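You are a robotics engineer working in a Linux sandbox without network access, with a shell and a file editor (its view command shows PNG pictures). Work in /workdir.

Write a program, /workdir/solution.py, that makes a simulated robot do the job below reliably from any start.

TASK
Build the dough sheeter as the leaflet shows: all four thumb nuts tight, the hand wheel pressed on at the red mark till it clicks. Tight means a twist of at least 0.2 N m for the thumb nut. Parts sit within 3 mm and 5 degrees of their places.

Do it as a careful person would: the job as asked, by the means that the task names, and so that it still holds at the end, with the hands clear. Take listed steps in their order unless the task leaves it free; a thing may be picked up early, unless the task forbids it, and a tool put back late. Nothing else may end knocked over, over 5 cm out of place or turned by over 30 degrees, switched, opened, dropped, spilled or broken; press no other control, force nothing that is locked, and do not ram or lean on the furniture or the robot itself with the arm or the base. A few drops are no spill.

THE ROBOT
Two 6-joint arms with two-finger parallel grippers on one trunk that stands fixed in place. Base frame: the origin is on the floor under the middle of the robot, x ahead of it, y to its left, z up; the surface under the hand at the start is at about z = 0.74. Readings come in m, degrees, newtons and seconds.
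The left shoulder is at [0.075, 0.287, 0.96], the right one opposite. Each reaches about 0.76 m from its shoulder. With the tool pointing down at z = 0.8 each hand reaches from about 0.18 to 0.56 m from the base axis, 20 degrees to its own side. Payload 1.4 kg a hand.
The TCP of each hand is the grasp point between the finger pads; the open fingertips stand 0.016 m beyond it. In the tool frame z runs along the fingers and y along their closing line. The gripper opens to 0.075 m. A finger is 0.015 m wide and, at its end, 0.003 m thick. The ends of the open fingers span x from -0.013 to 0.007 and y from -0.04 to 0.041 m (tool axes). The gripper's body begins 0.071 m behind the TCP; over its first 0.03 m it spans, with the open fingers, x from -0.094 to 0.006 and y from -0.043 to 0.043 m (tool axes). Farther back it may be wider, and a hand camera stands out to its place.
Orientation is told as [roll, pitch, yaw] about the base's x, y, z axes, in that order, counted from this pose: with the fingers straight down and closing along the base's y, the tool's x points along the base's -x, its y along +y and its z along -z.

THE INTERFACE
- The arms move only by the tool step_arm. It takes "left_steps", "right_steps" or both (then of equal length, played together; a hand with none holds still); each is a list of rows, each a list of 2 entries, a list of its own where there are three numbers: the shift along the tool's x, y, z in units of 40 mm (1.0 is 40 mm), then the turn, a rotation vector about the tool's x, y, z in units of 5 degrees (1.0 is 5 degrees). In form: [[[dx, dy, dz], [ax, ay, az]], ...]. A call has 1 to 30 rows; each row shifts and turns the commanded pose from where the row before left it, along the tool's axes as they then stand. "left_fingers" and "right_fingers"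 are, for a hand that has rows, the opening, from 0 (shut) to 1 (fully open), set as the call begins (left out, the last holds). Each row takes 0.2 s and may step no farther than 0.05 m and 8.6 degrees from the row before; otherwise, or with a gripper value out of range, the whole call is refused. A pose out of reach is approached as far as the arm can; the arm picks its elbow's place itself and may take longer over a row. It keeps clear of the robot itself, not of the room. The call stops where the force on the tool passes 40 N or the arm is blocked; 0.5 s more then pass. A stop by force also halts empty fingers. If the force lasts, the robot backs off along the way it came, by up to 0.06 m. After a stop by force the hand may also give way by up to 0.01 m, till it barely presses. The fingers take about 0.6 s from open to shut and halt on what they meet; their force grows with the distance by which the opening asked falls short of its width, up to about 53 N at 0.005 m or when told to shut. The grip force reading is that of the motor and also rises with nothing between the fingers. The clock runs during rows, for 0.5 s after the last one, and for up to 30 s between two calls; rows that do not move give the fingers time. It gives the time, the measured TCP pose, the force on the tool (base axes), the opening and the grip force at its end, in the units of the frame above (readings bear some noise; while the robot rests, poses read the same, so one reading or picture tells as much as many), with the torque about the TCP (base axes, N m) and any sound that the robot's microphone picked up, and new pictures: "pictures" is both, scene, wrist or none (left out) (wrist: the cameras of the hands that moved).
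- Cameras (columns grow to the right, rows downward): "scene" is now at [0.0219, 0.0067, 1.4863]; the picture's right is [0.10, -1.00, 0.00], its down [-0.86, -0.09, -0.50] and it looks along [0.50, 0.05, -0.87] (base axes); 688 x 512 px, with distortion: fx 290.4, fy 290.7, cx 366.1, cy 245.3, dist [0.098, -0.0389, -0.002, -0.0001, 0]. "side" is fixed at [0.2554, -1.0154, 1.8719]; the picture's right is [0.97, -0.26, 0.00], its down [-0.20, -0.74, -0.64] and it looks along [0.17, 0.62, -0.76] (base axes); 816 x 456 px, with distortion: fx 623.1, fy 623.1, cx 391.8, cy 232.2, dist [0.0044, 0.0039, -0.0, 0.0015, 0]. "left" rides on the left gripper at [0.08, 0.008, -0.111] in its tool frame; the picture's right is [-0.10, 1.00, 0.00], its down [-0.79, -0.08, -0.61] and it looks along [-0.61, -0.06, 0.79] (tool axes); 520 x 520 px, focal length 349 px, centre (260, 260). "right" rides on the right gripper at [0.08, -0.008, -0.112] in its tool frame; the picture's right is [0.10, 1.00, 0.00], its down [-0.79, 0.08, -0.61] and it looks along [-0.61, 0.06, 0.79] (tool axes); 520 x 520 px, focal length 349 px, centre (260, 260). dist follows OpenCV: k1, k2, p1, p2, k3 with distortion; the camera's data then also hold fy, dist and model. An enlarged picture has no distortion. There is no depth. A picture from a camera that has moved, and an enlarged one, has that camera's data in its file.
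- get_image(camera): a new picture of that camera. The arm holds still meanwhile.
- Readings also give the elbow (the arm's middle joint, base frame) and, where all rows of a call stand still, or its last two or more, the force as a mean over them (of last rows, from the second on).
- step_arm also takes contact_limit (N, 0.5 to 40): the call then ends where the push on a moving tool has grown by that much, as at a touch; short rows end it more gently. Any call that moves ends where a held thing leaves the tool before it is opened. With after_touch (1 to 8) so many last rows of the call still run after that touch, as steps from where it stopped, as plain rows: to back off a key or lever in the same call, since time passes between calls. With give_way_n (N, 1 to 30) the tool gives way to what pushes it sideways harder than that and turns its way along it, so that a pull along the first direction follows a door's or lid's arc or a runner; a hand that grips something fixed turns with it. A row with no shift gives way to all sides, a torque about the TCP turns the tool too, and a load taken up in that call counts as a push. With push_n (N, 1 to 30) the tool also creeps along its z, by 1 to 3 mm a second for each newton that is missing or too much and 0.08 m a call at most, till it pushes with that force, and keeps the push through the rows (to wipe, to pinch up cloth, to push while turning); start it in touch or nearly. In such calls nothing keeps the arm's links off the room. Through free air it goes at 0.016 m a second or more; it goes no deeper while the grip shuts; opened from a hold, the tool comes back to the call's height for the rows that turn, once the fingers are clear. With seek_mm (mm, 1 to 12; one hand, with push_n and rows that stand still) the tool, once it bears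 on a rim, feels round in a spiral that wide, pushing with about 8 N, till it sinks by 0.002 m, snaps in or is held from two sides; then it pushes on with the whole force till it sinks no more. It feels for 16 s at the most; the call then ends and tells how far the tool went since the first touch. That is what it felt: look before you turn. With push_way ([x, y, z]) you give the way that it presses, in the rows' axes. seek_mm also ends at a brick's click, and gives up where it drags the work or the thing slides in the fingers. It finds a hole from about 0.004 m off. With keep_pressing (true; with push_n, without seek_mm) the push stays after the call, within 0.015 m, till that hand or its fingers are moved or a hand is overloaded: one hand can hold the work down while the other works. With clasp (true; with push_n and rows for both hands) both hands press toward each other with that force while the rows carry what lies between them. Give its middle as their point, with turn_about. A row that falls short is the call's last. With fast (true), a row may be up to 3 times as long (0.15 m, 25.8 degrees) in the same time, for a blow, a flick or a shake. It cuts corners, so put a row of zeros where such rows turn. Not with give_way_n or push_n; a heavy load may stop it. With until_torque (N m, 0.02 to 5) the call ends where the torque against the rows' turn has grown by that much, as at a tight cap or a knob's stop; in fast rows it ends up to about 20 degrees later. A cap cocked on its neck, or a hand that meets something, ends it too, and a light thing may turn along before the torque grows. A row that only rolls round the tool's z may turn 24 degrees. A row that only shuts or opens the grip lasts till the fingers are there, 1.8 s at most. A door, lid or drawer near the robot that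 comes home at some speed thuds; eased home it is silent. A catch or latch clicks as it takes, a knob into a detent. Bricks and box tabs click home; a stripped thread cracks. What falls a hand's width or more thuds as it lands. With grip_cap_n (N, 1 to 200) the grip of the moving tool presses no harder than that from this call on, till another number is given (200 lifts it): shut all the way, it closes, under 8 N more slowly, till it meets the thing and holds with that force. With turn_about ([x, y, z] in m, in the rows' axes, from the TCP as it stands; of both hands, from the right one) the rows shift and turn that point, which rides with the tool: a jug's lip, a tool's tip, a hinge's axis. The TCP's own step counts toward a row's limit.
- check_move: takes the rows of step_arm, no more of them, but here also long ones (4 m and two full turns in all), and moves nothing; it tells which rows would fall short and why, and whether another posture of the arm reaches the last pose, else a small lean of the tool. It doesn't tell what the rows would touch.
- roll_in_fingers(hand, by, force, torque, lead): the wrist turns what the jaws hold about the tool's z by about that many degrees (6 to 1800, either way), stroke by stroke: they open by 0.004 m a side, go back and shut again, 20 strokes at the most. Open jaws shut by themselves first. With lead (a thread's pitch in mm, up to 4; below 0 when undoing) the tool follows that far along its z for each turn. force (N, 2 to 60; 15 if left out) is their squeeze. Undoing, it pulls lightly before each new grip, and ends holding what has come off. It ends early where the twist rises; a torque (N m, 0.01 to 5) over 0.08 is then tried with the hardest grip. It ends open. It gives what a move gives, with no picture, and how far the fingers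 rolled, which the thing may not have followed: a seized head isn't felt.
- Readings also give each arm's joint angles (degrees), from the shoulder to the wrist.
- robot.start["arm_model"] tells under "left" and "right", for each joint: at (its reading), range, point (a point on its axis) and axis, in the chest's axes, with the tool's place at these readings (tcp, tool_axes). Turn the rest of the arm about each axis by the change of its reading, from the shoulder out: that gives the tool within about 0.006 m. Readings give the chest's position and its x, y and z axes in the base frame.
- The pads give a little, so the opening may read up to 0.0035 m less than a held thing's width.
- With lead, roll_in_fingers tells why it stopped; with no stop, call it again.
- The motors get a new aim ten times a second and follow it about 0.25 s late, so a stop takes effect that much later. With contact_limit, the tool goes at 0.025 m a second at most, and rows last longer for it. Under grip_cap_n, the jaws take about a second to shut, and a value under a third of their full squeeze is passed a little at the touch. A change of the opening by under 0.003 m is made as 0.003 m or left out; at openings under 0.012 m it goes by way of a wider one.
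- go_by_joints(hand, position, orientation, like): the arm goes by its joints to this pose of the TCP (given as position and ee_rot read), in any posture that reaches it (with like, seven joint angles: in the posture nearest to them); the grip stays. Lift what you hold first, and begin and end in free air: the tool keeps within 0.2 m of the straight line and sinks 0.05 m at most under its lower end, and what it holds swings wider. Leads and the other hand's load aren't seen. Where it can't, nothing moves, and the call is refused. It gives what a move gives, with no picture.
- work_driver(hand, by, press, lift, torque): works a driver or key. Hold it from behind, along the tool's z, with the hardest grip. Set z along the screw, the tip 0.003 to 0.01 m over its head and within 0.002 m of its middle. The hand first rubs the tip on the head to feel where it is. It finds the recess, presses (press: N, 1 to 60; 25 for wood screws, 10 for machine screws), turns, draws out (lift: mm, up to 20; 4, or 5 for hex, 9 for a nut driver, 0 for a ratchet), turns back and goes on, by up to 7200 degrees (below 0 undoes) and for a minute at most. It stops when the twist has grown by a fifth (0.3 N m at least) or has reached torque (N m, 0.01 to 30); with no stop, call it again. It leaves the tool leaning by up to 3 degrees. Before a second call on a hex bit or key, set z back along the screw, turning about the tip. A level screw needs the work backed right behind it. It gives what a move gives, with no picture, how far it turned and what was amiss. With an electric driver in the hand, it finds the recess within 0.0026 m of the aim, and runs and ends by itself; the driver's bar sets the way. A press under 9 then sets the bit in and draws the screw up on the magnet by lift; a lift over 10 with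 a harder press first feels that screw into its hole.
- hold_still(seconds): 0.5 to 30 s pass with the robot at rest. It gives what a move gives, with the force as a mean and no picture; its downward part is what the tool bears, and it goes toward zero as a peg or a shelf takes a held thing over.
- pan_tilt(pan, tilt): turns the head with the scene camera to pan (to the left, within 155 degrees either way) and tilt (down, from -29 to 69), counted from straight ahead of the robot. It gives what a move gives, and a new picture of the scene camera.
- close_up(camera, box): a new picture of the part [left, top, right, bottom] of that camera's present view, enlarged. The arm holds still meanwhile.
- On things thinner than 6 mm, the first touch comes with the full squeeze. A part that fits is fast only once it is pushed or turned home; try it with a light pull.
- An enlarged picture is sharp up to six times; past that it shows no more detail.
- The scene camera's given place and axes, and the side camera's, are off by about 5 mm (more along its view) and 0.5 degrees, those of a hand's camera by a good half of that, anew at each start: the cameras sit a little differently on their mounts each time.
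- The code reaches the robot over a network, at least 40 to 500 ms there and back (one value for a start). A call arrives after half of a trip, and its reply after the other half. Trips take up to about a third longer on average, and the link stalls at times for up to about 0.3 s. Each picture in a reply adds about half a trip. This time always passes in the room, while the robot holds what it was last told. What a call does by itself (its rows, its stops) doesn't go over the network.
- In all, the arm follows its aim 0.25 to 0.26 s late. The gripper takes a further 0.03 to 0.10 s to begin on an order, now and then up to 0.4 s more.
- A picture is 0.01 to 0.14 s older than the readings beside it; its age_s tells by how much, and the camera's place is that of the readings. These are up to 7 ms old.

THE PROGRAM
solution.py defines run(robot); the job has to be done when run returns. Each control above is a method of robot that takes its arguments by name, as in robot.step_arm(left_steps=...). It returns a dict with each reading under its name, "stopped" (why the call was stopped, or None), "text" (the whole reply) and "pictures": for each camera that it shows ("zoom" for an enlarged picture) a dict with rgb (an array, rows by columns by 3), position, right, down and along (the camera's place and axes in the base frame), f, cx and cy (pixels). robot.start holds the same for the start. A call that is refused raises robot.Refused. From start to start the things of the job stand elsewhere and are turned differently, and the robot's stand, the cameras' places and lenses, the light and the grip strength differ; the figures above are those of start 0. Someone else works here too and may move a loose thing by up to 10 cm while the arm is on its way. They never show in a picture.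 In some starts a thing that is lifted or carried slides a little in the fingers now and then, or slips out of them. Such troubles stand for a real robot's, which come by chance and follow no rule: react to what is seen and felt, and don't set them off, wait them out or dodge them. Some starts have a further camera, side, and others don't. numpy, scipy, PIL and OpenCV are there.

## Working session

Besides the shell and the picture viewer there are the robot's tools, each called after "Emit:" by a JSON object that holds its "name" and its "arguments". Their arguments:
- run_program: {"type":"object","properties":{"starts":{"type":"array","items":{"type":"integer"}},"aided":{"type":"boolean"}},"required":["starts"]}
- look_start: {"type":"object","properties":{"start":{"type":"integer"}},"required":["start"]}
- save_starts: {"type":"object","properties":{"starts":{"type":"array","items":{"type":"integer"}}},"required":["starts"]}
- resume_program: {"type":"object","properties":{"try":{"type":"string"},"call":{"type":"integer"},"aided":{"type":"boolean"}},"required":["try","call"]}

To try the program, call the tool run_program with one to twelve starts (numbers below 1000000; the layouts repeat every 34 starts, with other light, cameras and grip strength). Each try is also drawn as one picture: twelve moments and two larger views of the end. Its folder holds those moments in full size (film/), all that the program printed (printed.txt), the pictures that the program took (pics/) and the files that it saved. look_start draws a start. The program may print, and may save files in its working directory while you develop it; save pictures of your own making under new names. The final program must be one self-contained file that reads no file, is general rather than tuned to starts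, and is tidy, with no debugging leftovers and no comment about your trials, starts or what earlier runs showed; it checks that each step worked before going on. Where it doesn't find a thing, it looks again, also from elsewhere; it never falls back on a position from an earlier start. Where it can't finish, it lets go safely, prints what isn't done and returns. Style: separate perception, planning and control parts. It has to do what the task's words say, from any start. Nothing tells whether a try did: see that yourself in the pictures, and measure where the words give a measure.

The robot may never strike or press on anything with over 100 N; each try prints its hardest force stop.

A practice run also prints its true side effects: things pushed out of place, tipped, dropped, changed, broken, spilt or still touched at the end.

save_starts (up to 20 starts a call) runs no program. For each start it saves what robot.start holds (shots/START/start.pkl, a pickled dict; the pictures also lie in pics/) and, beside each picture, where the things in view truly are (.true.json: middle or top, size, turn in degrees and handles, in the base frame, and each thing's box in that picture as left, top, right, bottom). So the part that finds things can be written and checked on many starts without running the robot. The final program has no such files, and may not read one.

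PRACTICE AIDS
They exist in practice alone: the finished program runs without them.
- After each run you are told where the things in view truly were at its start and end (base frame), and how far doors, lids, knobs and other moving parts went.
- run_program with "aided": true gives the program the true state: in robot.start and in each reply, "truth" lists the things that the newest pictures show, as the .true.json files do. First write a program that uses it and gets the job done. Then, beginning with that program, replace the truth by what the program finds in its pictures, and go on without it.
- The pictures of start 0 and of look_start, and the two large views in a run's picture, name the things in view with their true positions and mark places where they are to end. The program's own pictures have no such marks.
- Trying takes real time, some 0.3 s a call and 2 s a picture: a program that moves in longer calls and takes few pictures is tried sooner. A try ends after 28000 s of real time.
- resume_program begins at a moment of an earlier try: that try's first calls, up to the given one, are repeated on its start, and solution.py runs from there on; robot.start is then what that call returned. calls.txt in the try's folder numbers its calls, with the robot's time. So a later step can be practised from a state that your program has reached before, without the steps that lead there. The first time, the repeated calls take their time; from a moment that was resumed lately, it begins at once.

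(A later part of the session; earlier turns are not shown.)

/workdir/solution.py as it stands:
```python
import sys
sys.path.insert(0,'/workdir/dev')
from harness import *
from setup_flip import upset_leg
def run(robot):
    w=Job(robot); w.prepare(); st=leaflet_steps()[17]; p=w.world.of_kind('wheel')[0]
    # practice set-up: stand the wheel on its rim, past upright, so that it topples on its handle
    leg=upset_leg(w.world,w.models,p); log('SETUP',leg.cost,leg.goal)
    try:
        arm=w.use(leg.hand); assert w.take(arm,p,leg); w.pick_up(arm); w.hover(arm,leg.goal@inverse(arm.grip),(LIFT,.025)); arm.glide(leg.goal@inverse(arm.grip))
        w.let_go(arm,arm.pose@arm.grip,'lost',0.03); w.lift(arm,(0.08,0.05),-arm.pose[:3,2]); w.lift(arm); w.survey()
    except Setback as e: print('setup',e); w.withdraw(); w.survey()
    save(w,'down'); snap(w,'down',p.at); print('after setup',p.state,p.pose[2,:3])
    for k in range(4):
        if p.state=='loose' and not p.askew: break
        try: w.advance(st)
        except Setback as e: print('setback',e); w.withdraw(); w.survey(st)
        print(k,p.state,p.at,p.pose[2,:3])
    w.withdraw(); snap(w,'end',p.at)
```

```bash
cd /workdir; cat src/g_plan.py | tail -n +331; cat src/b_parts.py
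```

```text
        tools, hand = poses[:, None] @ self.poses, hand_points('left', 50)
        hand = hand[(np.abs(hand[:, 1]) < 26 * MM) & (hand[:, 1] > 20 * MM) | (hand[:, 0] > 0.06)]
        heights = tools[..., 2, :3].astype(np.float32) @ hand.T.astype(np.float32) + tools[..., 2, 3:].astype(np.float32)
        body = heights[..., hand[:, 2] < -0.04].min(-1)
        costs = np.where((heights.min(-1) > 0.3 * MM) & (body > 4 * MM) & (np.abs(tools[..., 2, 1]) < 0.18), 0.008 / np.maximum(body, MM), np.inf)
        costs += 0.08 * np.repeat([tip for tip, _ in tipped], len(alike))[:, None]
        return costs.min(0), poses[costs.argmin(0)]

    def spot_costs(self, spots, usable, lays, count=10):
        """Rough costs of each spot with the best few grasps of each hand: (hand, grasp number, tool poses, costs)."""
        options = []
        for hand, costs in usable.items():
            costs = costs + lays[0]
            for g in np.argsort(costs)[:min(count, np.isfinite(costs).sum())]:
                poses = spots @ (lays[1][g] @ self.poses[g])
                options.append((hand, g, poses, self.reach_costs(hand, poses, LIFT * UP) + costs[g]))
        return options

    def refine(self, options, rows):
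        """The best of the options at some of the spots, now with regard to the things around them."""
        costs = np.array([option[3][rows] for option in options])
        for row, (hand, g, poses, _) in zip(costs, options):
            open_ = np.isfinite(row)
            row[open_] += self.crowd_costs(hand, poses[rows][open_], np.full(open_.sum(), self.widths[g] + FINGER_GAP))[0]
        return costs.min(0), costs.argmin(0)

    def by_way_of_table(self, picks, onward, rot, shun=None):
        """The leg that lays the part, on the face that rot gives, on the spot from which it goes on best."""
        spots, way = self.free_spots()
        way += 1.5 * np.linalg.norm(spots[:, :2, 3] - self.part.at[:2], axis=1)
        if shun is not None:
            away = np.linalg.norm(spots[:, None, :2, 3] - shun[:, :2], axis=2).min(1) > 0.11 + self.part.shape.high[0]
            spots, way = spots[away], way[away]
        lays = self.lays(rot, self.tips(rot) if self.part.askew else (0,))
        first = self.spot_costs(spots, {hand: pick[0] for hand, pick in picks.items()}, lays)
        second = self.spot_costs(spots, onward, self.lays(rot))
        if not first or not second:
            return None
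        rough = np.min([option[3] for option in first], 0) + np.min([option[3] for option in second], 0)
        order = np.argsort(rough + way)[:np.isfinite(rough).sum()]
        rows = np.r_[order[:40], thinned(order[40:], 120)].astype(int)
        if not len(rows):
            return None
        (there, choice), (further, _) = self.refine(first, rows), self.refine(second, rows)
        costs = there + further + way[rows]
        best = np.argmin(costs)
        hand, g = first[choice[best]][:2]
        return Leg(costs[best] + 2, hand, self.grasps[g], picks[hand][1][g], spots[rows[best]] @ lays[1][g], 0, False)

    def resting_place(self, hand):
        """A pose on a free spot in which a hand can lay the part down by the planner's only grasp, or None."""
        held = {hand: (np.zeros(1), [self.part.pose])}
        legs = (self.by_way_of_table(held, {hand: np.zeros(1)}, rot) for _, rot in FACES[self.part.kind])
        return next((leg.goal for leg in legs if leg), None)

    def easing_leg(self, goal):
        """The leg for a part that is on the studs above goal already; it is let go where it is taken."""
        legs = []
        for hand in SIDE:
            costs, lying = self.picks(hand, self.part.pose)
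            g = np.argmin(costs)
            legs.append(Leg(costs[g], hand, self.grasps[g], lying[g], goal, max(self.part.at[2] - goal[2, 3], 0), True))
        return cheapest(legs)

    def next_leg(self, seat, shun=None):
        """The first leg of the best way to the seat, or None where no hand can take the part.

        With shun, the leg only takes the part well away from these points.
        """
        picks = {hand: self.picks(hand, self.part.pose) for hand in SIDE}
        mounts = {hand: self.mounts(hand, seat) for hand in SIDE}
        legs = []
        for hand in SIDE if shun is None else ():
            (take, lying), (put, goals, drops) = picks[hand], mounts[hand]
            g = np.argmin(take + put)
            legs.append(Leg(take[g] + put[g], hand, self.grasps[g], lying[g], goals[g], drops[g], True))
        onward = {hand: mount[0] + self.costs for hand, mount in mounts.items()}
        least = min(costs.min() for costs in onward.values()) + min(pick[0].min() for pick in picks.values())
        if cheapest(legs) is None or cheapest(legs).cost > least + 2.5 and self.part.kind not in ROLLERS:
            legs.append(self.by_way_of_table(picks, onward, np.eye(3), shun))
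        faces, turns = FACES[self.part.kind], nearest_rest(self.part.kind, self.part.pose)[0]
        for count in range(1, turns + 1):
            if cheapest(legs) is None:
                nearer = np.min([self.lays(rot, self.tips(rot))[0] for less, rot in faces if less < count], 0) + self.costs
                legs += [self.by_way_of_table(picks, dict.fromkeys(SIDE, nearer), rot, shun) for same, rot in faces if same == count]
        return cheapest(legs)


def cheapest(plans, limit=np.inf):
    return min((plan for plan in plans if plan and plan.cost < limit), key=lambda plan: plan.cost, default=None)


Glance = collections.namedtuple('Glance', 'cost hand joints')


def plan_glance(world, arms, point, height, eyes):
    """A posture, with the fingers above height, from which a hand's camera sees a point from another side than the eyes."""
    terrain, glances = Terrain(world.standing()), []
    rots = np.array([tool_turned(yaw * DEG, tilt * DEG) for yaw in range(0, 360, 20) for tilt in (-20, 0, 20, 40)])
    poses = np.vstack([frames(point - rots @ (0, 0, 1) * (height + more - point[2]) / -rots[:, 2:, 2], rots) for more in (0, 0.04, 0.08)])
    for hand, arm in arms.items():
        q, room = arm.model.joints_for(poses)
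        rows = np.flatnonzero(room > 0.3)
        for k in rows[terrain.hand_lifts(arm.model, q[rows], FULL_OPENING)[:, -1] <= 0] if len(rows) else ():
            eye, ball = (poses[k] @ arm.eye.mount)[:3, 3], point + 15 * MM * BALL[::4] * (1, 1, 0.3)
            hidden = np.any([part.shape.hides(carry(inverse(part.pose), eye), carry(inverse(part.pose), ball)) for part in world.standing()], 0)
            alike = max(unit(eye - point) @ unit(other - point) for other in eyes)
            cost = 4 * hidden.mean() + 8 * max(alike - 0.75, 0) + 8 * np.linalg.norm(eye - point) + 1 - min(room[k], 1) + 0.7 * (not arm.calibrated)
            glances.append(Glance(cost, hand, q[k]))
    return cheapest(glances)


# A stroke for screwing: the hand, the tool's pose on the nut at its start, the angle by which it then turns clockwise,
# and the angle per row at which the open fingers go back without brushing the nut.
Stroke = collections.namedtuple('Stroke', 'cost hand start angle step')
NUT_OPENING, NUT_PINCH = 41 * MM, 24.4 * MM


def plan_stroke(planner, top, preferred):
    """The longest easy stroke with which a hand can turn the planner's nut down its stud, from the point top."""
    step, strokes = 10, []
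    yaws = spins(2, range(0, -360, -step))
    for hand, grasp in itertools.product(SIDE, planner.grasps):
        poses = frame(top - THREAD_LENGTH * UP) @ yaws @ grasp.pose
        costs = planner.reach_costs(hand, poses, (THREAD_LENGTH + 0.015) * UP, sway=2)
        rows = np.flatnonzero(np.isfinite(costs))
        costs[rows] += planner.crowd_costs(hand, poses[rows], np.full(len(rows), NUT_OPENING))[0]
        costs, back = np.tile(costs, 2), 20 * DEG / max(1, np.arccos(-grasp.pose[2, 2]) / (14 * DEG))
        for first, count in itertools.product(rows, range(4, 21, 2)):
            cost = costs[first:first + count + 1].max() + grasp.cost + 150 / (count * step) + 0.3 * (hand != preferred)
            strokes.append(Stroke(cost, hand, yaws[first] @ grasp.pose, count * step * DEG, back))
    return cheapest(strokes)


# A pull: the shut fingers are set down behind an edge of a part or on its top, with the tool at start, pressed down
# with a force and drawn along way; the part is then expected at goal.
Pull = collections.namedtuple('Pull', 'cost hand start press way goal')
PULL_STEP, PULL_STEPS = 10 * MM, 10
HOOK_PRESS, TOP_PRESS, SAG_PER_NEWTON = 3, 8, 4.5 * MM
SMALL_PARTS = ('block', 'spacer', 'clamp', 'nut', 'wheel')


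def catches_on(planner, hand):
    """The ways in which the shut fingers can catch the planner's part: cost, tool pose, press, direction, point caught."""
    part, own = planner.part, Terrain([planner.part])
    skin = carry(part.pose, part.shape.sparse_skin)
    low, high = skin[:, :2].min(0) - 0.025, skin[:, :2].max(0) + 0.025
    tips = np.array([(x, y, TABLE_Z) for x in np.arange(low[0], high[0], 4 * MM) for y in np.arange(low[1], high[1], 4 * MM)])
    tips = thinned(tips[own.maps[-1][own.cells(tips)] > TABLE_Z], 1000)
    tops = own.maps[0][own.cells(tips[:, None] + 6 * MM * BALL)]
    fingers = hand_points(hand, 0)[hand_points(hand, 0)[:, 2] > -0.03]
    outward = np.arctan2(*(part.at - arm_root(hand))[1::-1])
    for out, roll in itertools.product((15, 35, 44, 50, 54), (-95, 95)):
        rot = rot_z(outward) @ rot_y(-out * DEG) @ rot_z(roll * DEG) @ TOOL_DOWN
        points = fingers @ rot.T
        tip = points[points[:, 2] < points[:, 2].min() + 1.5 * MM].mean(0)
        points = tips[:, None] + points - tip
        rest = np.maximum(np.maximum(own.lifts(points), planner.terrain.lifts(points))[:, 1] - Terrain.MARGINS[1], 0)
        points[..., 2] += rest[:, None]
        poses = frames(tips - tip + rest[:, None] * UP, rot)
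        costs = 0.3 * planner.reach_costs(hand, poses, least=0)
        on_top = (np.abs(tops - TABLE_Z - rest[:, None]).max(1) < MM) & (out <= 50)
        for turn in range(-180, 180, 30) if out < 20 else range(-45, 46, 15):
            way, across = rot_z(outward + np.pi + turn * DEG)[:, :2].T
            moved = [points + 0.01 * way + side * across for side in (0, -5 * MM, 5 * MM)]
            bites = [own.maps[0][own.cells(p)] - p[..., 2] for p in moved]
            hooked = np.min([bite.max(1) for bite in bites], 0) > 3.5 * MM
            for k in np.flatnonzero(np.isfinite(costs) & hooked):
                yield costs[k] + 0.2 * abs(np.sin(turn * DEG)), poses[k], HOOK_PRESS, way, moved[0][k][bites[0][k] > MM].mean(0)
            for k in np.flatnonzero(np.isfinite(costs) & on_top & ~hooked & (turn == 0)):
                yield costs[k] + 1.5, poses[k], TOP_PRESS, way, tips[k]


def trailing(part, ways, catches):
    """The poses that a part takes step by step when it is drawn along the table by each of these points."""
    skin = carry(part.pose, part.shape.sparse_skin)
    centre = skin.mean(0)
    spread = np.linalg.norm((skin - centre)[:, :2], axis=1).mean() ** 2
    places, yaws, poses = np.tile(centre, (len(ways), 1)), np.zeros(len(ways)), []
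    for _ in range(PULL_STEPS):
        levers = np.cross(UP, np.einsum('nij,nj->ni', turns_about(2, yaws), catches - centre))
        offside = (levers * ways).sum(1)
        turns = PULL_STEP * (offside - np.clip(offside, -3 * MM, 3 * MM)) / (spread + (levers ** 2).sum(1))
        places, yaws = places + PULL_STEP * ways - turns[:, None] * levers, yaws + turns
        poses.append(frames(places, turns_about(2, yaws)) @ shifted(part.pose, -centre))
    return np.stack(poses, 1)


def plan_pull(planner):
    """The pull that best brings the planner's part to where a hand can take it."""
    part, terrain, pulls = planner.part, planner.terrain, []
    skin = thinned(part.shape.sparse_skin, 120)

    def crowding(poses):
        points = skin @ np.swapaxes(poses[..., :3, :3], -1, -2) + poses[..., None, :3, 3]
        return (terrain.lifts(points) > 0).mean(-1)

    for hand in SIDE:
        catches = thinned(np.array(list(catches_on(planner, hand)), object), 400)
        if not len(catches):
            continue
        ease, starts, presses, ways, points = (np.array(list(column)) for column in catches.T)
        goals = trailing(part, ways, points)
        turned = np.abs(np.arctan2(*np.moveaxis((goals @ inverse(part.pose))[..., 1::-1, 0], -1, 0)))
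        crowd = crowding(goals)
        blocked = np.logical_or.accumulate((crowd > max(crowding(part.pose), 0.5)) | (turned > 50 * DEG), 1)
        k, n = np.nonzero(~blocked & (np.arange(PULL_STEPS) > 0))
        room = np.max([model.joints_for(goals[k, n, None] @ thinned(planner.poses, 40))[1].max(1) for model in planner.models.values()], 0)
        costs = ease[k] - np.minimum(room, 1.2) + 1.5 * crowd[k, n] + 0.06 * n + 0.5 * turned[k, n]
        order = np.argsort(costs)
        for best in np.r_[order[:25], thinned(order[25:len(order) // 2], 45)].astype(int):
            way = ways[k[best]] * PULL_STEP * (n[best] + 1)
            path = np.array([shifted(starts[k[best]], share * way + 3 * MM * UP) for share in np.linspace(0, 1, 5)])
            cost = planner.reach_costs(hand, path[-1:], least=0)[0]
            if np.isfinite(cost):
                cost = costs[best] + 0.5 * planner.crowd_costs(hand, path, np.zeros(len(path)), sag=SAG_PER_NEWTON * presses[k[best]])[0].max()
            if np.isfinite(cost):
                cost += 0.4 * min(7, *(planner.picks(other, goals[k[best], n[best]])[0].min() for other in SIDE))
            pulls.append(Pull(cost, hand, starts[k[best]], int(presses[k[best]]), way, goals[k[best], n[best]]))
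    return cheapest(pulls)


def plan_clearing(world, models, part, seat, cost):
    """A loose part that keeps another one from its seat, and a leg that takes it away; cost is that of pulling the other."""
    loose = [other for other in world.standing(but=part) if other.state == 'loose' and other.kind in SMALL_PARTS]
    loose.sort(key=lambda other: np.linalg.norm(other.at - part.at))
    for without in [[other] for other in loose[:3]] + [loose] * bool(loose):
        planner = Planner(world, models, part, without)
        leg = planner.next_leg(seat)
        if leg:
            lane = np.array([part.at, leg.goal[:3, 3]][:2 - leg.final])
        elif cheapest([plan_pull(planner)], cost - 2):
            lane = np.linspace(part.at, min(map(arm_root, SIDE), key=lambda root: np.linalg.norm(root - part.at)), 12)[:6]
        else:
            continue
        distances = [np.linalg.norm((lane - other.at)[:, :2], axis=1).min() for other in without]
        other = without[np.argmin(distances)]
        if min(distances) < 0.11 + other.shape.high[0]:
            move = Planner(world, models, other).next_leg(next(seat for seat in leaflet_steps() if seat.kind == other.kind), lane)
            if move:
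                return other, move
    return None


# ======================================================================================
# The kit: shapes (long side along x, foot at z = 0) and places on the base
# ======================================================================================

CORNERS = list(itertools.product((-1, 1), (-1, 1)))
ROLLERS = ('plain', 'drive')
PLATE_TOP = 12
STUD_X, STUD_Y, STUD_TOP = 28, 105, 128
POST_X, POST_Y, POST_TOP, PIN_TOP = 56, 55, 52, 60


def base_shape():
    shape = Shape(3).box(-89.6, 89.6, -129.5, 129.5, 0, 10.5).box(-87, 87, -127, 127, 0, PLATE_TOP, False)
    shape.rectangle(-82, -50, -125.5, -93.5, PLATE_TOP)
    shape.spacing = 1.5 * MM
    for a, b in CORNERS:
        shape.cylinder((a * POST_X, b * POST_Y, PLATE_TOP), 11, POST_TOP - PLATE_TOP - 0.3, rings=(1,))
        shape.cylinder((a * POST_X, b * POST_Y, POST_TOP), 3.9, PIN_TOP - POST_TOP - 2, rings=())
        shape.cylinder((a * STUD_X, b * STUD_Y, PLATE_TOP), 5, 108 - PLATE_TOP, rings=())
        shape.cylinder((a * STUD_X, b * STUD_Y, 109), 4, STUD_TOP - 110, rings=())
        shape.ring((a * STUD_X, b * STUD_Y, STUD_TOP), 3)
    return shape


def block_shape():
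    shape = Shape(1.5).box(-40, 40, -12, 12, 0, 21, False).rectangle(-40, 40, -12, 12, 0)
    for a in (-1, 1):
        shape.box(*sorted((a * 7.8, a * 40)), -12, 12, 0, 36, False).ring((a * STUD_X, 0, 36), 5.2).ring((a * STUD_X, 0, 0), 5.4)
        shape.loop([(a * 8.2, -12, 36), (a * 40, -12, 36), (a * 40, 12, 36), (a * 8.2, 12, 36)])
        shape.line((-4, a * 12, 21), (4, a * 12, 21))
        for b in (-12, 12):
            shape.line((a * 40, b, 0), (a * 40, b, 36)).line((a * 7.8, b, 26), (a * 7.8, b, 34)).line((a * 4, b, 21), (a * 7.5, b, 24.5))
    return shape


def bar_shape(height):
    shape = Shape(1.5).box(-39.8, 39.8, -11.8, 11.8, 0.25, height - 0.25)
    for x, z in itertools.product((-STUD_X, STUD_X), (0, height)):
        shape.ring((x, 0, z), 5.4)
    return shape


def board_shape():
    shape = Shape(2).box(-85, 85, -29, 29, 0, 8, False).rectangle(-85, 85, -29, 29, 0.3)
    for a in (-1, 1):
        lip = sorted((a * 85, a * 77.2))
        shape.box(*lip, -29, 29, 8, 18, False).rectangle(*lip, -29, 29, 17.7)
        shape.ring((a * POST_Y, 0, 7.9), 4.4).ring((a * POST_Y, 0, 0.1), 4.4)
        shape.line((a * 77.2, -29, 8), (a * 77.2, 29, 8)).line((-77, a * 29, 7.8), (77, a * 29, 7.8))
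        for b in (-29, 29):
            shape.line((a * 85, b, 0), (a * 85, b, 18))
    return shape


def guard_shape():
    shape = Shape(2.5).box(-120, 120, -42, 42, 0.2, 3.8).box(-44.3, 44.3, -7.9, 7.9, 4, 27)
    for a, b in CORNERS:
        shape.ring((a * STUD_Y, b * STUD_X, 4), 5.3).ring((a * STUD_Y, b * STUD_X, 0), 5.3)
    return shape


def nut_shape():
    return Shape(1.5).cylinder((0, 0, 4), 13.1, 10).cylinder((0, 0, 0), 8.3, 4, rings=(0,)).ring((0, 0, 14), 4).ring((0, 0, 0), 4.2)


def roller_shape(driven):
    """A roller's origin lies on its axis; the red collar is at +x."""
    shape = Shape(2.5).cylinder((-90.5, 0, 0), 20, 181, 0).cylinder((-120.5, 0, 0), 6.9, 30, 0, rings=(0,))
    shape.cylinder((90.5, 0, 0), 6.9, 30, 0, rings=() if driven else (1,))
    if driven:
        shape.cylinder((120.5, 0, 0), 10.8, 9, 0).cylinder((129.5, 0, 0), 6.9, 19.5, 0, rings=(1,))
    return shape


def wheel_shape():
    shape = Shape(2).ring((0, 0, 10.6), 49.1).ring((0, 0, 2), 49.9).ring((0, 0, 10.6), 39).ring((0, 0, 2), 39)
    shape.cylinder((0, 0, 0), 13.5, 25.3, rings=(1,)).cylinder((44, 0, 16), 8.2, 27, rings=(1,))
    for k, side in itertools.product(range(3), (-4.5, 4.5)):
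        shape.line(rot_z(k * 120 * DEG) @ (15, side, 8.3), rot_z(k * 120 * DEG) @ (38, side, 8.3))
    shape.box(0, 40, -4.4, 4.4, 1, 8.2, False)
    return shape.hoop(44.5, 5.2, 1, 11)


def cradle_shape():
    shape = Shape(3).box(-60, 60, -64, 64, 0, 6, False)
    for y in (-61, -18, 18, 61):
        shape.box(-60, 60, y - 3, y + 3, 0, 14, False)
    return shape


def leaflet_shape():
    """The leaflet's face; it stands on its -x edge and leans back."""
    return Shape(6).box(0, 298, -210, 210, -3, 0, False).rectangle(0, 298, -210, 210, 0)


LEAFLET_LEAN = frame((0, 0, 2 * MM), rot_y(-60 * DEG))
SHAPES = {'base': base_shape(), 'cradle': cradle_shape(), 'block': block_shape(), 'spacer': bar_shape(8), 'clamp': bar_shape(16),
          'board': board_shape(), 'guard': guard_shape(), 'nut': nut_shape(), 'wheel': wheel_shape(),
          'plain': roller_shape(False), 'drive': roller_shape(True), 'leaflet': leaflet_shape()}


def all_of(first, second):
    return (first[:, None] @ second).reshape(-1, 4, 4)


# The poses in which a part looks and serves the same.
EITHER_END, ANY_ROLL = spins(2, (0, 180)), spins(0, range(0, 360, 6))
ALIKE = {'block': EITHER_END, 'board': EITHER_END, 'guard': EITHER_END, 'wheel': spins(2, (0,)), 'nut': spins(2, range(0, 360, 6)),
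         'plain': all_of(EITHER_END, ANY_ROLL), 'drive': ANY_ROLL,
         **{bar: all_of(EITHER_END, frame(SHAPES[bar].middle) @ spins(0, (0, 180)) @ frame(-SHAPES[bar].middle)) for bar in ('spacer', 'clamp')}}

# The ways in which a part can lie on the table: how many quarter turns each is from upright, and the part's rotation then.
ON_SIDE, ON_END, UPSIDE_DOWN = rot_x(90 * DEG), rot_y(90 * DEG), rot_x(180 * DEG)
FACES = {kind: [(0, np.eye(3))] for kind in ALIKE}
FACES['block'] += [(1, ON_SIDE), (1, ON_END), (2, UPSIDE_DOWN)]
FACES['spacer'] += [(1, ON_END), (2, ON_SIDE)]
FACES['clamp'] += [(1, ON_END), (2, ON_SIDE)]
FACES['nut'] += [(1, ON_SIDE), (2, UPSIDE_DOWN)]
FACES['board'] += [(1, ON_SIDE), (2, UPSIDE_DOWN)]
FACES['wheel'] += [(2, rot_y(-20 * DEG) @ UPSIDE_DOWN)]
SPOKES = spins(2, (0, 120, 240))


def grounded(kind, rot, place=(0, 0), height=0.0):
    """The pose of a part so rotated that touches the level of height, with its middle over a place."""
    shape = SHAPES[kind]
    return frame(np.r_[place - (rot @ shape.middle)[:2], height - (shape.skin @ rot[2]).min()], rot)


def nearest_rest(kind, pose):
    """For a part in any pose: the quarter turns of the face that is most downward, the like pose that goes by that
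    face, and the pose that the part takes when it is laid flat on the table on that face."""
    alike, ups = pose @ ALIKE[kind], np.array([rot[2] for _, rot in FACES[kind]])
    k, face = np.unravel_index(np.argmax(alike[:, 2, :3] @ ups.T), (len(alike), len(ups)))
    rot = alike[k, :3, :3]
    level = turn_between(rot @ ups[face], UP) @ rot
    return FACES[kind][face][0], alike[k], grounded(kind, level, carry(pose, SHAPES[kind].middle)[:2], TABLE_Z)
```

View /workdir/runs/036_start7/film.png

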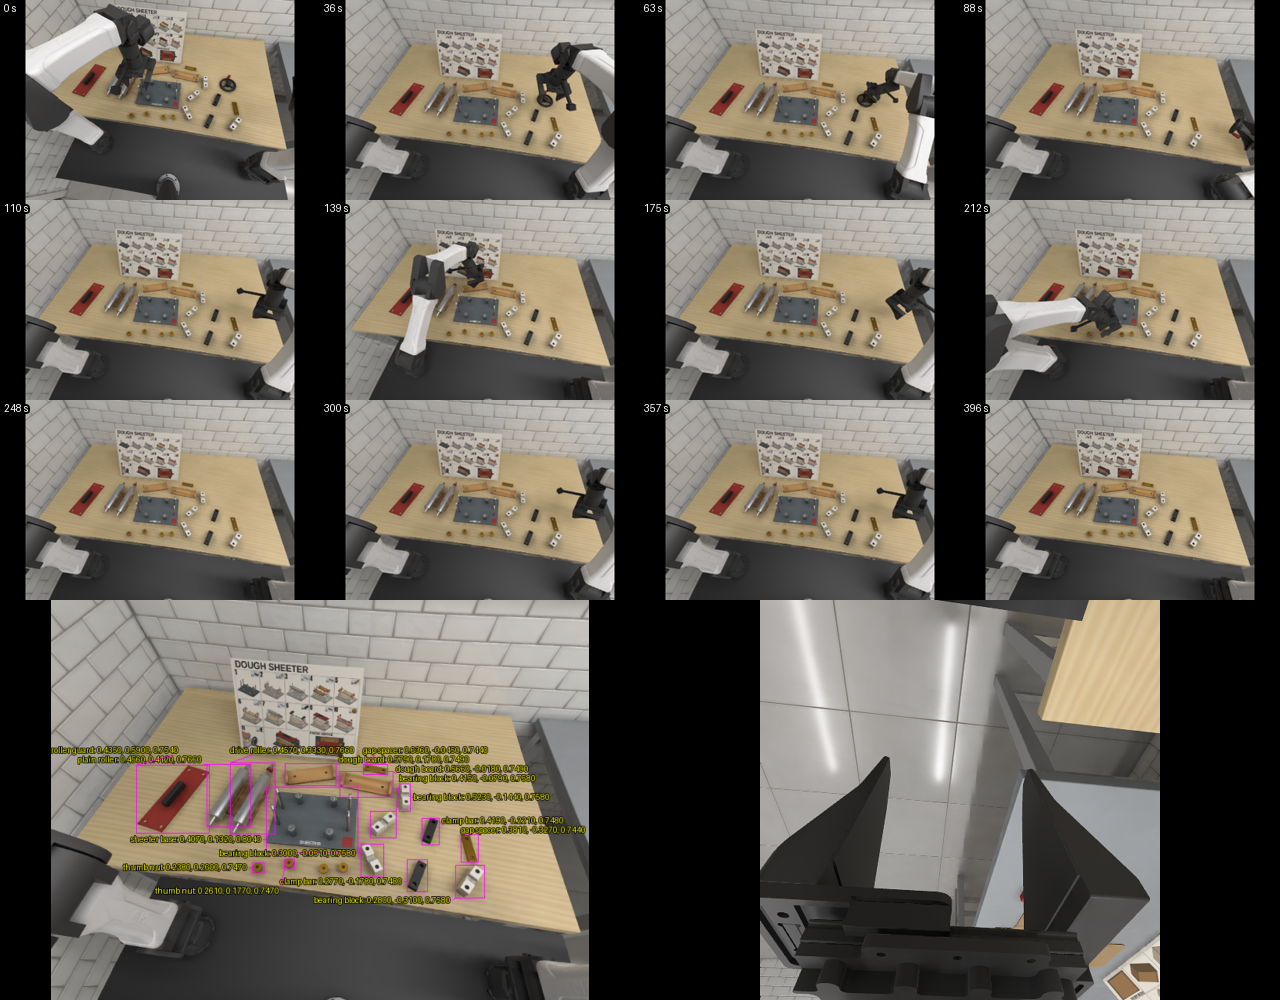

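```bash
cd /workdir; sed -n 1,75p runs/036_start7/log.txt | cut -c1-220; ls runs/036_start7/film
```

```text
  #1 4s(4) l n18 [71.0 499.0 1001.5] [0.0 -0.8 87.1] F [0 -0 0] T [0.01 0.01 0.02] w75.0 g0   
  #2 9s(3) r n18 [71.5 -499.0 1001.7] [-0.1 -0.9 -86.6] F [1 -1 -0] T [-0.05 -0.03 0.00] w75.0 g0   
SURVEY
WORLD missing {} [('lea', 'l', '[659 244 745]'), ('bas', 'l', '[408 136 740]'), ('gua', 'l', '[434 595 740]'), ('dri', 'l', '[443 340 766]'), ('pla', 'l', '[455 417 766]'), ('boa', 'l', '[567 -13 740]'), ('boa', 'l', '[5
SETUP 0.7417777777777778 [[-0.7073  0.4256 -0.5644  0.423 ]
 [ 0.6649  0.1295 -0.7356 -0.41  ]
 [-0.24   -0.8956 -0.3746  0.8352]
 [ 0.      0.      0.      1.    ]]
CALIBRATE right
  #12 36s(14) r n18 [400.8 -222.0 961.0] [0.0 -8.0 9.8] F [1 0 1] T [0.02 0.01 0.01] w75.0 g0 f=75.0  
  #14 40s(2) r n12 [440.8 -80.7 959.9] [-0.2 -15.2 69.6] F [-0 -0 1] T [-0.05 -0.01 0.01] w75.0 g0 f=75.0  
  #16 46s(4) r n22 [461.5 -278.9 939.8] [-0.5 -20.0 -54.1] F [1 -0 0] T [0.01 -0.02 -0.01] w75.0 g0 f=75.0  
  look1 r ok1 tool[2.8 3.6 1.6][0.5 -0.5 -1.5] B0.80 low: blo0.25
  look2 r ok1 tool[0.1 -0.3 -0.2][-0.1 -0.1 -0.0] B0.84 low: 
  look3 r ok1 tool[-0.1 1.3 -0.3][0.2 0.1 0.2] B0.00 low: 
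TAKE right wheel[540 -284 740] cost0.7 drop0 final0 grasp[-1 -4 30][0.16 0.59 -0.79]
  #18 56s(6) r n25 [536.5 -293.6 837.9] [-0.8 -37.6 79.9] F [-1 0 0] T [0.02 0.01 -0.04] w41.0 g0 f=41.0  
  look4 r ok1 tool[-0.8 1.6 -0.4][0.0 0.3 0.2] focus0.71[-0.4 1.0 0.1][0.0 -0.0 -0.1] B0.78 low: 
  #20 59s(2) r n7 [538.2 -292.2 785.6] [-1.5 -37.6 80.3] F [-0 0 -0] T [0.01 0.04 -0.02] w41.0 g0   
     glide [0.9 1.0 -53.6][0.0 -0.4 0.2] left [-1.0 -0.5 -1.4][0.1 0.2 0.2]
  look5 r ok1 tool[0.3 -0.8 0.1][-0.0 -0.0 -0.1] focus0.69[0.1 0.9 0.0][-0.0 0.0 0.1] B0.49 low: dri0.48
  #22 63s(3) r n5 [536.6 -291.7 767.8] [-1.1 -37.9 80.5] F [-0 -0 0] T [-0.04 -0.02 0.05] w41.0 g0   
     glide [-1.2 1.2 -17.5][0.1 0.2 0.4] left [0.3 0.7 0.3][-0.2 -0.0 -0.1]
  #23 64s(2) r n1 [536.4 -291.2 767.9] [-1.1 -37.9 80.5] F [0 0 -0] T [-0.04 -0.03 0.02] w41.0 g0   
     glide [0.3 0.7 0.3][-0.2 -0.0 -0.1] left [0.5 0.2 0.2][-0.2 -0.0 -0.1]
  #24 66s(1) r n1 [536.7 -290.8 766.8] [-1.2 -37.6 80.5] F [-2 1 -0] T [-0.01 0.03 0.01] w26.6 g59 f=0.0  
  #25 68s(3) r n7 [536.2 -291.1 814.7] [-0.9 -37.6 80.3] F [1 0 -1] T [0.02 0.03 0.03] w26.6 g59   
     glide [0.0 0.0 50.0][0.0 0.0 0.0] left [0.7 0.3 2.1][-0.0 -0.2 0.0]
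  look6 r ok1 tool[-0.4 -0.8 -0.4][-0.0 0.1 -0.1] grip0.56[-1.2 -0.0 -1.8][-0.7 0.2 -0.9] B0.73 low: 
  #27 76s(9) r n30 [419.2 -361.3 842.3] [56.7 16.9 -30.5] F [0 -0 0] T [-0.07 0.01 0.00] w26.6 g59   
  #28 80s(7) r n20 [402.5 -431.3 860.9] [3.6 72.9 -122.5] F [0 -0 -1] T [-0.01 0.00 0.02] w26.6 g59   
  #29 82s(2) r n5 [401.4 -433.6 828.3] [1.6 73.5 -125.1] F [0 1 -0] T [0.01 0.02 -0.01] w26.6 g60   
     glide [-0.3 -1.8 -34.0][0.7 0.2 -0.6] left [0.6 0.5 -1.4][-0.1 0.1 0.1]
  #30 83s(2) r n1 [401.7 -433.7 827.4] [1.0 73.3 -125.7] F [1 -0 -1] T [0.03 0.01 0.03] w57.5 g0 f=58.1  
  #31 86s(2) r n9 [355.4 -495.5 849.9] [2.6 73.8 -124.3] F [0 -1 -2] T [-0.03 0.03 -0.04] w57.5 g0   
     glide [-46.0 -61.5 22.3][0.0 0.0 0.0] left [-0.1 0.6 0.2][-0.1 0.7 0.2]
  #32 88s(1) r n4 [347.0 -490.1 863.7] [1.5 73.9 -125.3] F [1 -1 -2] T [-0.01 0.00 -0.01] w57.5 g0   
     glide [-8.4 5.4 15.0][0.0 0.0 0.0] left [0.1 0.1 1.2][-0.3 -0.2 -0.1]
SURVEY
  #33 92s(4) r n16 [70.8 -498.6 1004.6] [0.2 -0.6 -87.4] F [1 -0 1] T [0.02 -0.03 -0.01] w57.7 g0   {'heard': 'thud, thud'}
HUNT wheel[422 -411 837]  
  HUNT1 wheel views1 0s found0
      -186 [0.00] [409 -425 828] up [-0.24 -0.89 -0.38] 
  #42 103s(7) r n23 [406.2 -429.8 847.8] [0.0 0.6 41.3] F [-2 1 -0] T [-0.02 -0.05 -0.01] w74.6 g0 f=75.0  
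  look7 r ok1 tool[0.6 1.3 0.6][0.2 -0.1 -0.0] last-1.00 B0.00 low: 
  HUNT1 wheel views2 0s found0
      -333 [0.02 0.00] [409 -430 831] up [-0.24 -0.82 -0.52] 
  #44 110s(6) r n28 [420.4 -401.2 848.0] [-0.9 -20.6 -117.8] F [1 -1 -0] T [0.02 -0.02 0.05] w74.6 g0 f=75.0  
  look8 r ok1 tool[-0.1 -0.8 0.3][-0.1 0.0 0.0] last-1.00 B0.00 low: 
  HUNT1 wheel views3 0s found0
      -466 [0.02 0.01 0.03] [409 -429 832] up [-0.40 -0.73 -0.55] 
  #46 115s(4) r n14 [69.0 -500.6 1001.0] [-0.1 -1.1 -87.1] F [0 -1 -0] T [-0.02 0.01 -0.02] w74.6 g0   
CALIBRATE left
  #47 120s(4) l n18 [399.5 300.0 960.1] [-0.1 -8.0 -9.9] F [-1 0 -1] T [0.02 0.00 0.02] w75.0 g0 f=75.0  
  #49 123s(3) l n12 [440.5 160.9 959.4] [0.3 -14.5 -69.9] F [-2 2 -1] T [-0.03 0.01 -0.01] w75.0 g0 f=75.0  
  #51 129s(4) l n22 [460.1 358.2 938.7] [-0.1 -19.5 54.4] F [2 0 0] T [0.01 -0.01 -0.01] w75.0 g0 f=75.0  
  look9 l ok1 tool[0.1 3.7 3.7][0.6 -1.4 -1.5] last-1.00 B0.84 low: 
  look10 l ok1 tool[-0.6 1.1 -0.2][0.1 0.1 0.1] last-1.00 B0.92 low: 
  look11 l ok1 tool[-0.8 -0.9 -0.6][-0.0 0.2 -0.2] last-1.00 B0.00 low: 
  #53 138s(7) l n24 [544.7 175.3 849.7] [0.2 -19.9 -79.6] F [-3 0 -1] T [0.02 0.01 0.02] w75.0 g0 f=75.0  
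  look12 l ok1 tool[-1.0 1.4 -0.8][0.2 0.1 -0.0] last-1.00 B0.77 low: 
  HUNT1 wheel views4 0s found0
      -455 [0.02 0.01 0.03 nan] [410 -429 832] up [-0.42 -0.71 -0.56] 
  #55 143s(3) l n10 [406.9 305.0 849.0] [-2.4 -20.3 -97.6] F [-0 -0 1] T [0.04 0.03 0.02] w75.0 g0 f=75.0  
  look13 l ok1 tool[-1.1 -1.0 0.6][-0.1 -0.4 -0.1] last-1.00 B0.89 low: 
  HUNT1 wheel views5 0s found0
      -478 [0.02 0.01 0.03 nan nan] [412 -430 833] up [-0.44 -0.73 -0.52] 
  #57 148s(5) l n14 [412.8 -24.9 851.8] [-1.2 -0.4 -118.7] F [-2 3 0] T [-0.03 0.00 0.00] w75.0 g0 f=75.0  
  look14 l ok1 tool[-1.9 -2.0 -1.3][0.1 -0.0 -0.2] last-1.00 B0.88 low: 
  HUNT1 wheel views6 0s found0
      -454 [0.02 0.01 0.04 nan nan nan] [416 -430 833] up [-0.54 -0.66 -0.53] 
  #59 153s(3) l n14 [252.2 158.8 848.9] [-1.6 -18.9 -57.7] F [-1 -0 1] T [0.00 0.05 -0.02] w75.0 g0 f=75.0  
  look15 l ok1 tool[1.0 -0.7 1.2][-0.1 -0.3 -0.1] last-1.00 B0.87 low: 
  HUNT1 wheel views7 0s found0
      -452 [0.02 0.01 0.04 nan nan nan nan] [416 -430 833] up [-0.54 -0.65 -0.54] 
00_0s.png
01_36s.png
02_63s.png
03_88s.png
04_110s.png
05_139s.png
06_175s.png
07_212s.png
08_248s.png
09_300s.png
10_357s.png
11_396s.png
```

```bash
cd /workdir; grep -n -E "SETBACK|HUNT |COMPLETE|DRAG|FREE|PECK|EASE|LAY|PUT|left the tool|CHECKPOINT" runs/034_start1/log.txt | cut -c1-150 | tail -42 | head -24; cat dev/mk.sh; ls runs/034_start1/ck_*
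```

```text
1593:HUNT wheel[475 -182 769]  
1605:FREE wheel[462 -188 769] hand wheel
1606:DRAG wheel[462 -188 769] pull right cost3.8 3N way[-19 -5 0] z[0.74 0.21 -0.64]
1622:HUNT wheel[444 -195 769]  
1634:FREE wheel[435 -194 769] hand wheel
1635:DRAG wheel[435 -194 769] pull right cost3.8 3N way[19 5 0] z[0.25 0.07 -0.97]
1653:HUNT wheel[455 -190 769]  
1665:FREE wheel[448 -193 769] hand wheel
1666:DRAG wheel[448 -193 769] pull right cost3.9 3N way[-20 -0 0] z[0.55 0.15 -0.82]
1685:HUNT wheel[432 -200 768]  
1698:FREE wheel[427 -190 769] hand wheel
1699:DRAG wheel[427 -190 769] pull right cost3.9 3N way[19 6 0] z[0.25 0.07 -0.97]
1716:HUNT wheel[442 -192 769]  
1729:FREE wheel[439 -195 769] hand wheel
1730:DRAG wheel[439 -195 769] pull right cost3.7 3N way[19 5 0] z[0.25 0.07 -0.97]
1749:HUNT wheel[458 -190 769]  
1761:FREE wheel[449 -193 769] hand wheel
1762:DRAG wheel[449 -193 769] pull right cost3.8 3N way[-19 -5 0] z[0.55 0.15 -0.82]
1776:HUNT wheel[430 -199 768]  
1788:FREE wheel[422 -201 767] hand wheel
1789:DRAG wheel[422 -201 767] pull right cost3.9 3N way[19 5 0] z[0.25 0.07 -0.97]
1808:HUNT wheel[443 -195 768]  
1820:FREE wheel[423 -203 769] hand wheel
1821:DRAG wheel[423 -203 769] pull right cost3.8 3N way[19 5 0] z[0.25 0.07 -0.97]
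#!/bin/bash
# mk.sh RUN CK END : resume script
R=$(ls -d /workdir/runs/$1* | head -1)
cat > /workdir/solution.py <<F
import sys
sys.path.insert(0,'/workdir/dev')
from harness import *
def run(robot):
    play(load(robot,'$R/ck_$2.pkl'),$2,$3)
F
echo $(basename $R) $(grep "CHECKPOINT $2 " $R/log.txt | head -1)
runs/034_start1/ck_0.pkl
runs/034_start1/ck_1.pkl
runs/034_start1/ck_10.pkl
runs/034_start1/ck_11.pkl
runs/034_start1/ck_12.pkl
runs/034_start1/ck_13.pkl
runs/034_start1/ck_14.pkl
runs/034_start1/ck_15.pkl
runs/034_start1/ck_16.pkl
runs/034_start1/ck_17.pkl
runs/034_start1/ck_2.pkl
runs/034_start1/ck_3.pkl
runs/034_start1/ck_4.pkl
runs/034_start1/ck_5.pkl
runs/034_start1/ck_6.pkl
runs/034_start1/ck_7.pkl
runs/034_start1/ck_8.pkl
runs/034_start1/ck_9.pkl
```

```bash
cd /workdir; grep -n -E "SETBACK|HUNT |COMPLETE|DRAG|FREE|PECK|EASE|LAY|PUT|left the tool|CHECKPOINT" runs/034_start1/log.txt | cut -c1-150 | grep -A8 "CHECKPOINT 17"; n=$(grep -n "CHECKPOINT 17" runs/034_start1/log.txt | cut -d: -f1); sed -n "$n,$((n+60))p" runs/034_start1/log.txt | cut -c1-200
```

```text
1177:CHECKPOINT 17 call 811
1178:COMPLETE hand wheel
1197:  #823 1336s(21) r n30 [452.2 -66.0 862.9] [-23.8 45.6 -106.9] F [1 1 -1] T [0.00 0.00 0.00] w0.0 g30  stopped in row 30 (right hand): the held t
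1198:SETBACK in press_on the part slipped out of the fingers
1204:HUNT wheel[461 -45 868]  hand wheel
1217:FREE wheel[458 -147 769] hand wheel
1218:DRAG wheel[458 -147 769] pull right cost4.0 3N way[30 -5 0] z[0.24 0.09 -0.97]
1234:HUNT wheel[483 -157 769]  
1246:FREE wheel[496 -148 769] hand wheel
CHECKPOINT 17 call 811
COMPLETE hand wheel
  #812 1313s(5) l n17 [70.5 499.3 1000.2] [0.1 -0.8 86.7] F [0 0 1] T [-0.01 0.02 -0.01] w36.5 g0   
TAKE right wheel[651 -226 740] cost2.0 drop0 final1 grasp[-2 -4 30][0.31 0.53 -0.79]
  #813 1318s(9) r n25 [634.4 -221.7 833.3] [-4.8 -36.8 -24.7] F [0 1 1] T [0.01 0.03 -0.01] w40.9 g0 f=41.0  
  look206 r ok1 tool[-1.0 -0.0 -2.5][-0.0 0.3 -0.0] focus0.68[-0.2 -0.1 0.1][-0.0 0.0 -0.4] B0.00 low: 
  #815 1322s(5) r n7 [637.3 -218.3 785.2] [-4.2 -37.2 -25.5] F [2 -0 -1] T [-0.04 0.00 0.02] w40.9 g0   
     glide [1.7 2.1 -49.7][0.1 -0.6 -0.5] left [-1.2 -0.9 -2.1][-0.2 -0.0 -0.1]
  look207 r ok1 tool[-0.2 -0.5 -0.6][-0.0 0.1 -0.1] focus0.65[-0.5 0.9 0.0][-0.0 -0.0 0.4] B0.00 low: 
  #817 1324s(3) r n5 [636.1 -218.2 767.3] [-4.2 -37.7 -25.5] F [-1 -1 0] T [0.04 0.00 -0.01] w40.9 g0   
     glide [-1.5 0.4 -17.5][-0.2 -0.1 0.4] left [-0.3 0.5 0.2][0.0 0.4 0.4]
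  #818 1325s(1) r n1 [636.2 -218.5 767.0] [-4.5 -37.3 -25.0] F [-2 -0 0] T [0.03 -0.02 0.00] w40.9 g0   
     glide [-0.3 0.5 0.2][0.0 0.4 0.4] left [-0.5 0.7 0.5][0.1 -0.1 0.0]
  #819 1326s(1) r n1 [636.6 -217.7 767.7] [-4.4 -37.4 -25.0] F [-2 -0 1] T [0.03 0.00 -0.02] w40.9 g0   
     glide [-0.5 0.7 0.5][0.1 -0.1 0.0] left [-0.9 -0.1 -0.2][0.1 0.1 -0.0]
  #820 1327s(2) r n1 [636.1 -218.3 766.5] [-4.4 -37.4 -25.0] F [0 -0 -1] T [-0.01 -0.02 0.01] w26.7 g52 f=0.0  
  #821 1329s(5) r n7 [634.6 -217.9 813.5] [-4.8 -37.0 -24.7] F [-1 0 -2] T [0.03 0.00 0.00] w26.7 g51   
     glide [0.0 0.0 50.0][0.0 0.0 0.0] left [1.2 -0.9 2.8][0.1 -0.5 -0.1]
  look208 r ok0 tool[0.0 0.0 0.0][0.0 0.0 0.0] grip0.56[-0.4 0.0 -0.2][0.0 0.0 0.1] B0.00 low: 
PRESS_ON right hand wheel cost2.0 drop0 final1 grasp[-2 -4 30][0.31 0.53 -0.79]
  #823 1336s(21) r n30 [452.2 -66.0 862.9] [-23.8 45.6 -106.9] F [1 1 -1] T [0.00 0.00 0.00] w0.0 g30  stopped in row 30 (right hand): the held thing left the tool; the commanded pose is now the measu
SETBACK in press_on the part slipped out of the fingers
WITHDRAW
  #824 1338s(4) r n7 [452.2 -66.1 911.9] [-23.8 45.6 -106.8] F [1 -0 -0] T [-0.02 0.00 0.00] w0.0 g30   
     glide [0.0 0.0 50.0][0.0 0.0 0.0] left [-0.2 -0.3 1.0][0.0 0.0 -0.1]
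  #825 1343s(6) r n22 [71.1 -499.0 1001.8] [0.1 -0.9 -87.1] F [-0 -1 1] T [-0.01 0.01 0.03] w0.0 g30   
SURVEY hand wheel
HUNT wheel[461 -45 868]  hand wheel
  HUNT3 wheel views1 4s found0
     *116 [0.71] [445 -142 754] up [0.29 -0.01 -0.96] 
      86 [0.65] [445 -141 754] up [0.28 -0.08 -0.96] 
      15 [0.67] [446 -143 754] up [-0.07 0.28 -0.96] 
  #834 1356s(10) r n30 [437.4 -170.0 866.7] [1.9 2.5 94.5] F [-0 -1 -0] T [-0.02 -0.01 -0.03] w75.1 g0 f=75.0  
  #835 1357s(2) r n2 [432.1 -143.2 860.0] [2.1 2.8 100.7] F [0 -0 0] T [0.00 0.03 0.01] w75.1 g0 f=75.0  
  look209 r ok1 tool[0.1 0.2 0.2][0.0 -0.0 -0.0] last-1.00 B0.91 low: 
  HUNT3 wheel views2 12s found1
     *335 [0.80 0.85] [449 -143 749] up [0.35 -0.01 -0.94] 
      195 [0.56 0.77] [450 -143 749] up [0.32 -0.09 -0.94] 
      182 [0.56 0.69] [460 -149 778] up [-0.15 -0.30 0.94] 
WORLD missing {} [('lea', 'l', '[708 208 733]'), ('bas', 'l', '[462 117 740]'), ('whe', 'l', '[458 -147 769]'), ('cra', 'l', '[488 399 740]')]
FREE wheel[458 -147 769] hand wheel
DRAG wheel[458 -147 769] pull right cost4.0 3N way[30 -5 0] z[0.24 0.09 -0.97]
  #837 1384s(24) r n30 [389.6 -103.3 838.4] [11.9 -1.8 -73.5] F [0 2 -0] T [0.01 0.01 -0.01] w0.0 g40 f=0.0  
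  look210 r ok1 tool[0.1 -0.2 -0.0][-0.1 -0.0 -0.0] focus0.77[-0.1 0.5 -0.3][-0.5 0.2 -0.8] B0.66 low: pla0.41
  #839 1386s(5) r n7 [390.3 -101.9 789.0] [12.3 -1.6 -74.7] F [-0 -0 0] T [-0.03 0.05 -0.04] w0.0 g39   
     glide [0.2 0.4 -52.5][-0.2 -0.1 -1.1] left [-0.4 -0.3 -3.2][-0.5 0.2 0.0]
  look211 r ok1 tool[-0.4 -0.3 -0.5][-0.1 0.1 -0.1] focus0.61[0.1 -0.2 0.1][-1.0 0.5 0.2] B0.62 low: 
  #841 1389s(4) r n5 [390.3 -102.4 769.1] [11.2 -3.1 -74.8] F [0 -0 0] T [-0.01 0.03 0.01] w0.0 g39   
     glide [0.0 -0.2 -18.9][-1.5 0.6 0.3] left [-0.1 0.4 1.4][0.2 -0.1 0.5]
  #842 1390s(1) r n1 [390.3 -102.1 770.0] [11.2 -3.1 -74.3] F [-0 -1 -0] T [0.02 -0.05 -0.02] w0.0 g39   
     glide [-0.1 0.4 1.4][0.2 -0.1 0.5] left [-0.1 0.1 0.5][0.2 -0.1 -0.0]
  #843 1392s(4) r n8 [390.3 -103.0 759.8] [11.1 -3.1 -74.3] F [1 1 0] T [0.04 -0.01 0.02] w0.0 g39 push_n=3  
  #844 1396s(8) r n17 [420.6 -108.4 750.6] [10.6 -2.6 -74.0] F [-1 -0 0] T [-0.01 0.00 0.02] w0.0 g39 push_n=3  
  #845 1398s(3) r n7 [424.2 -108.6 799.0] [11.3 -2.8 -74.3] F [-0 -0 -1] T [-0.01 0.03 -0.02] w0.0 g40   
     glide [0.0 0.0 50.0][0.0 0.0 0.0] left [-3.7 -0.5 1.6][-0.0 0.7 0.3]
SURVEY
  #846 1403s(7) r n22 [69.1 -501.2 1002.9] [-0.2 -1.4 -86.8] F [0 0 -0] T [0.02 0.03 -0.01] w0.0 g40   
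HUNT wheel[483 -157 769]  
  HUNT5 wheel views1 3s found0
     *140 [0.78] [489 -147 748] up [0.35 -0.05 -0.94] 
      46 [0.64] [483 -146 754] up [-0.01 0.29 -0.96] 
```

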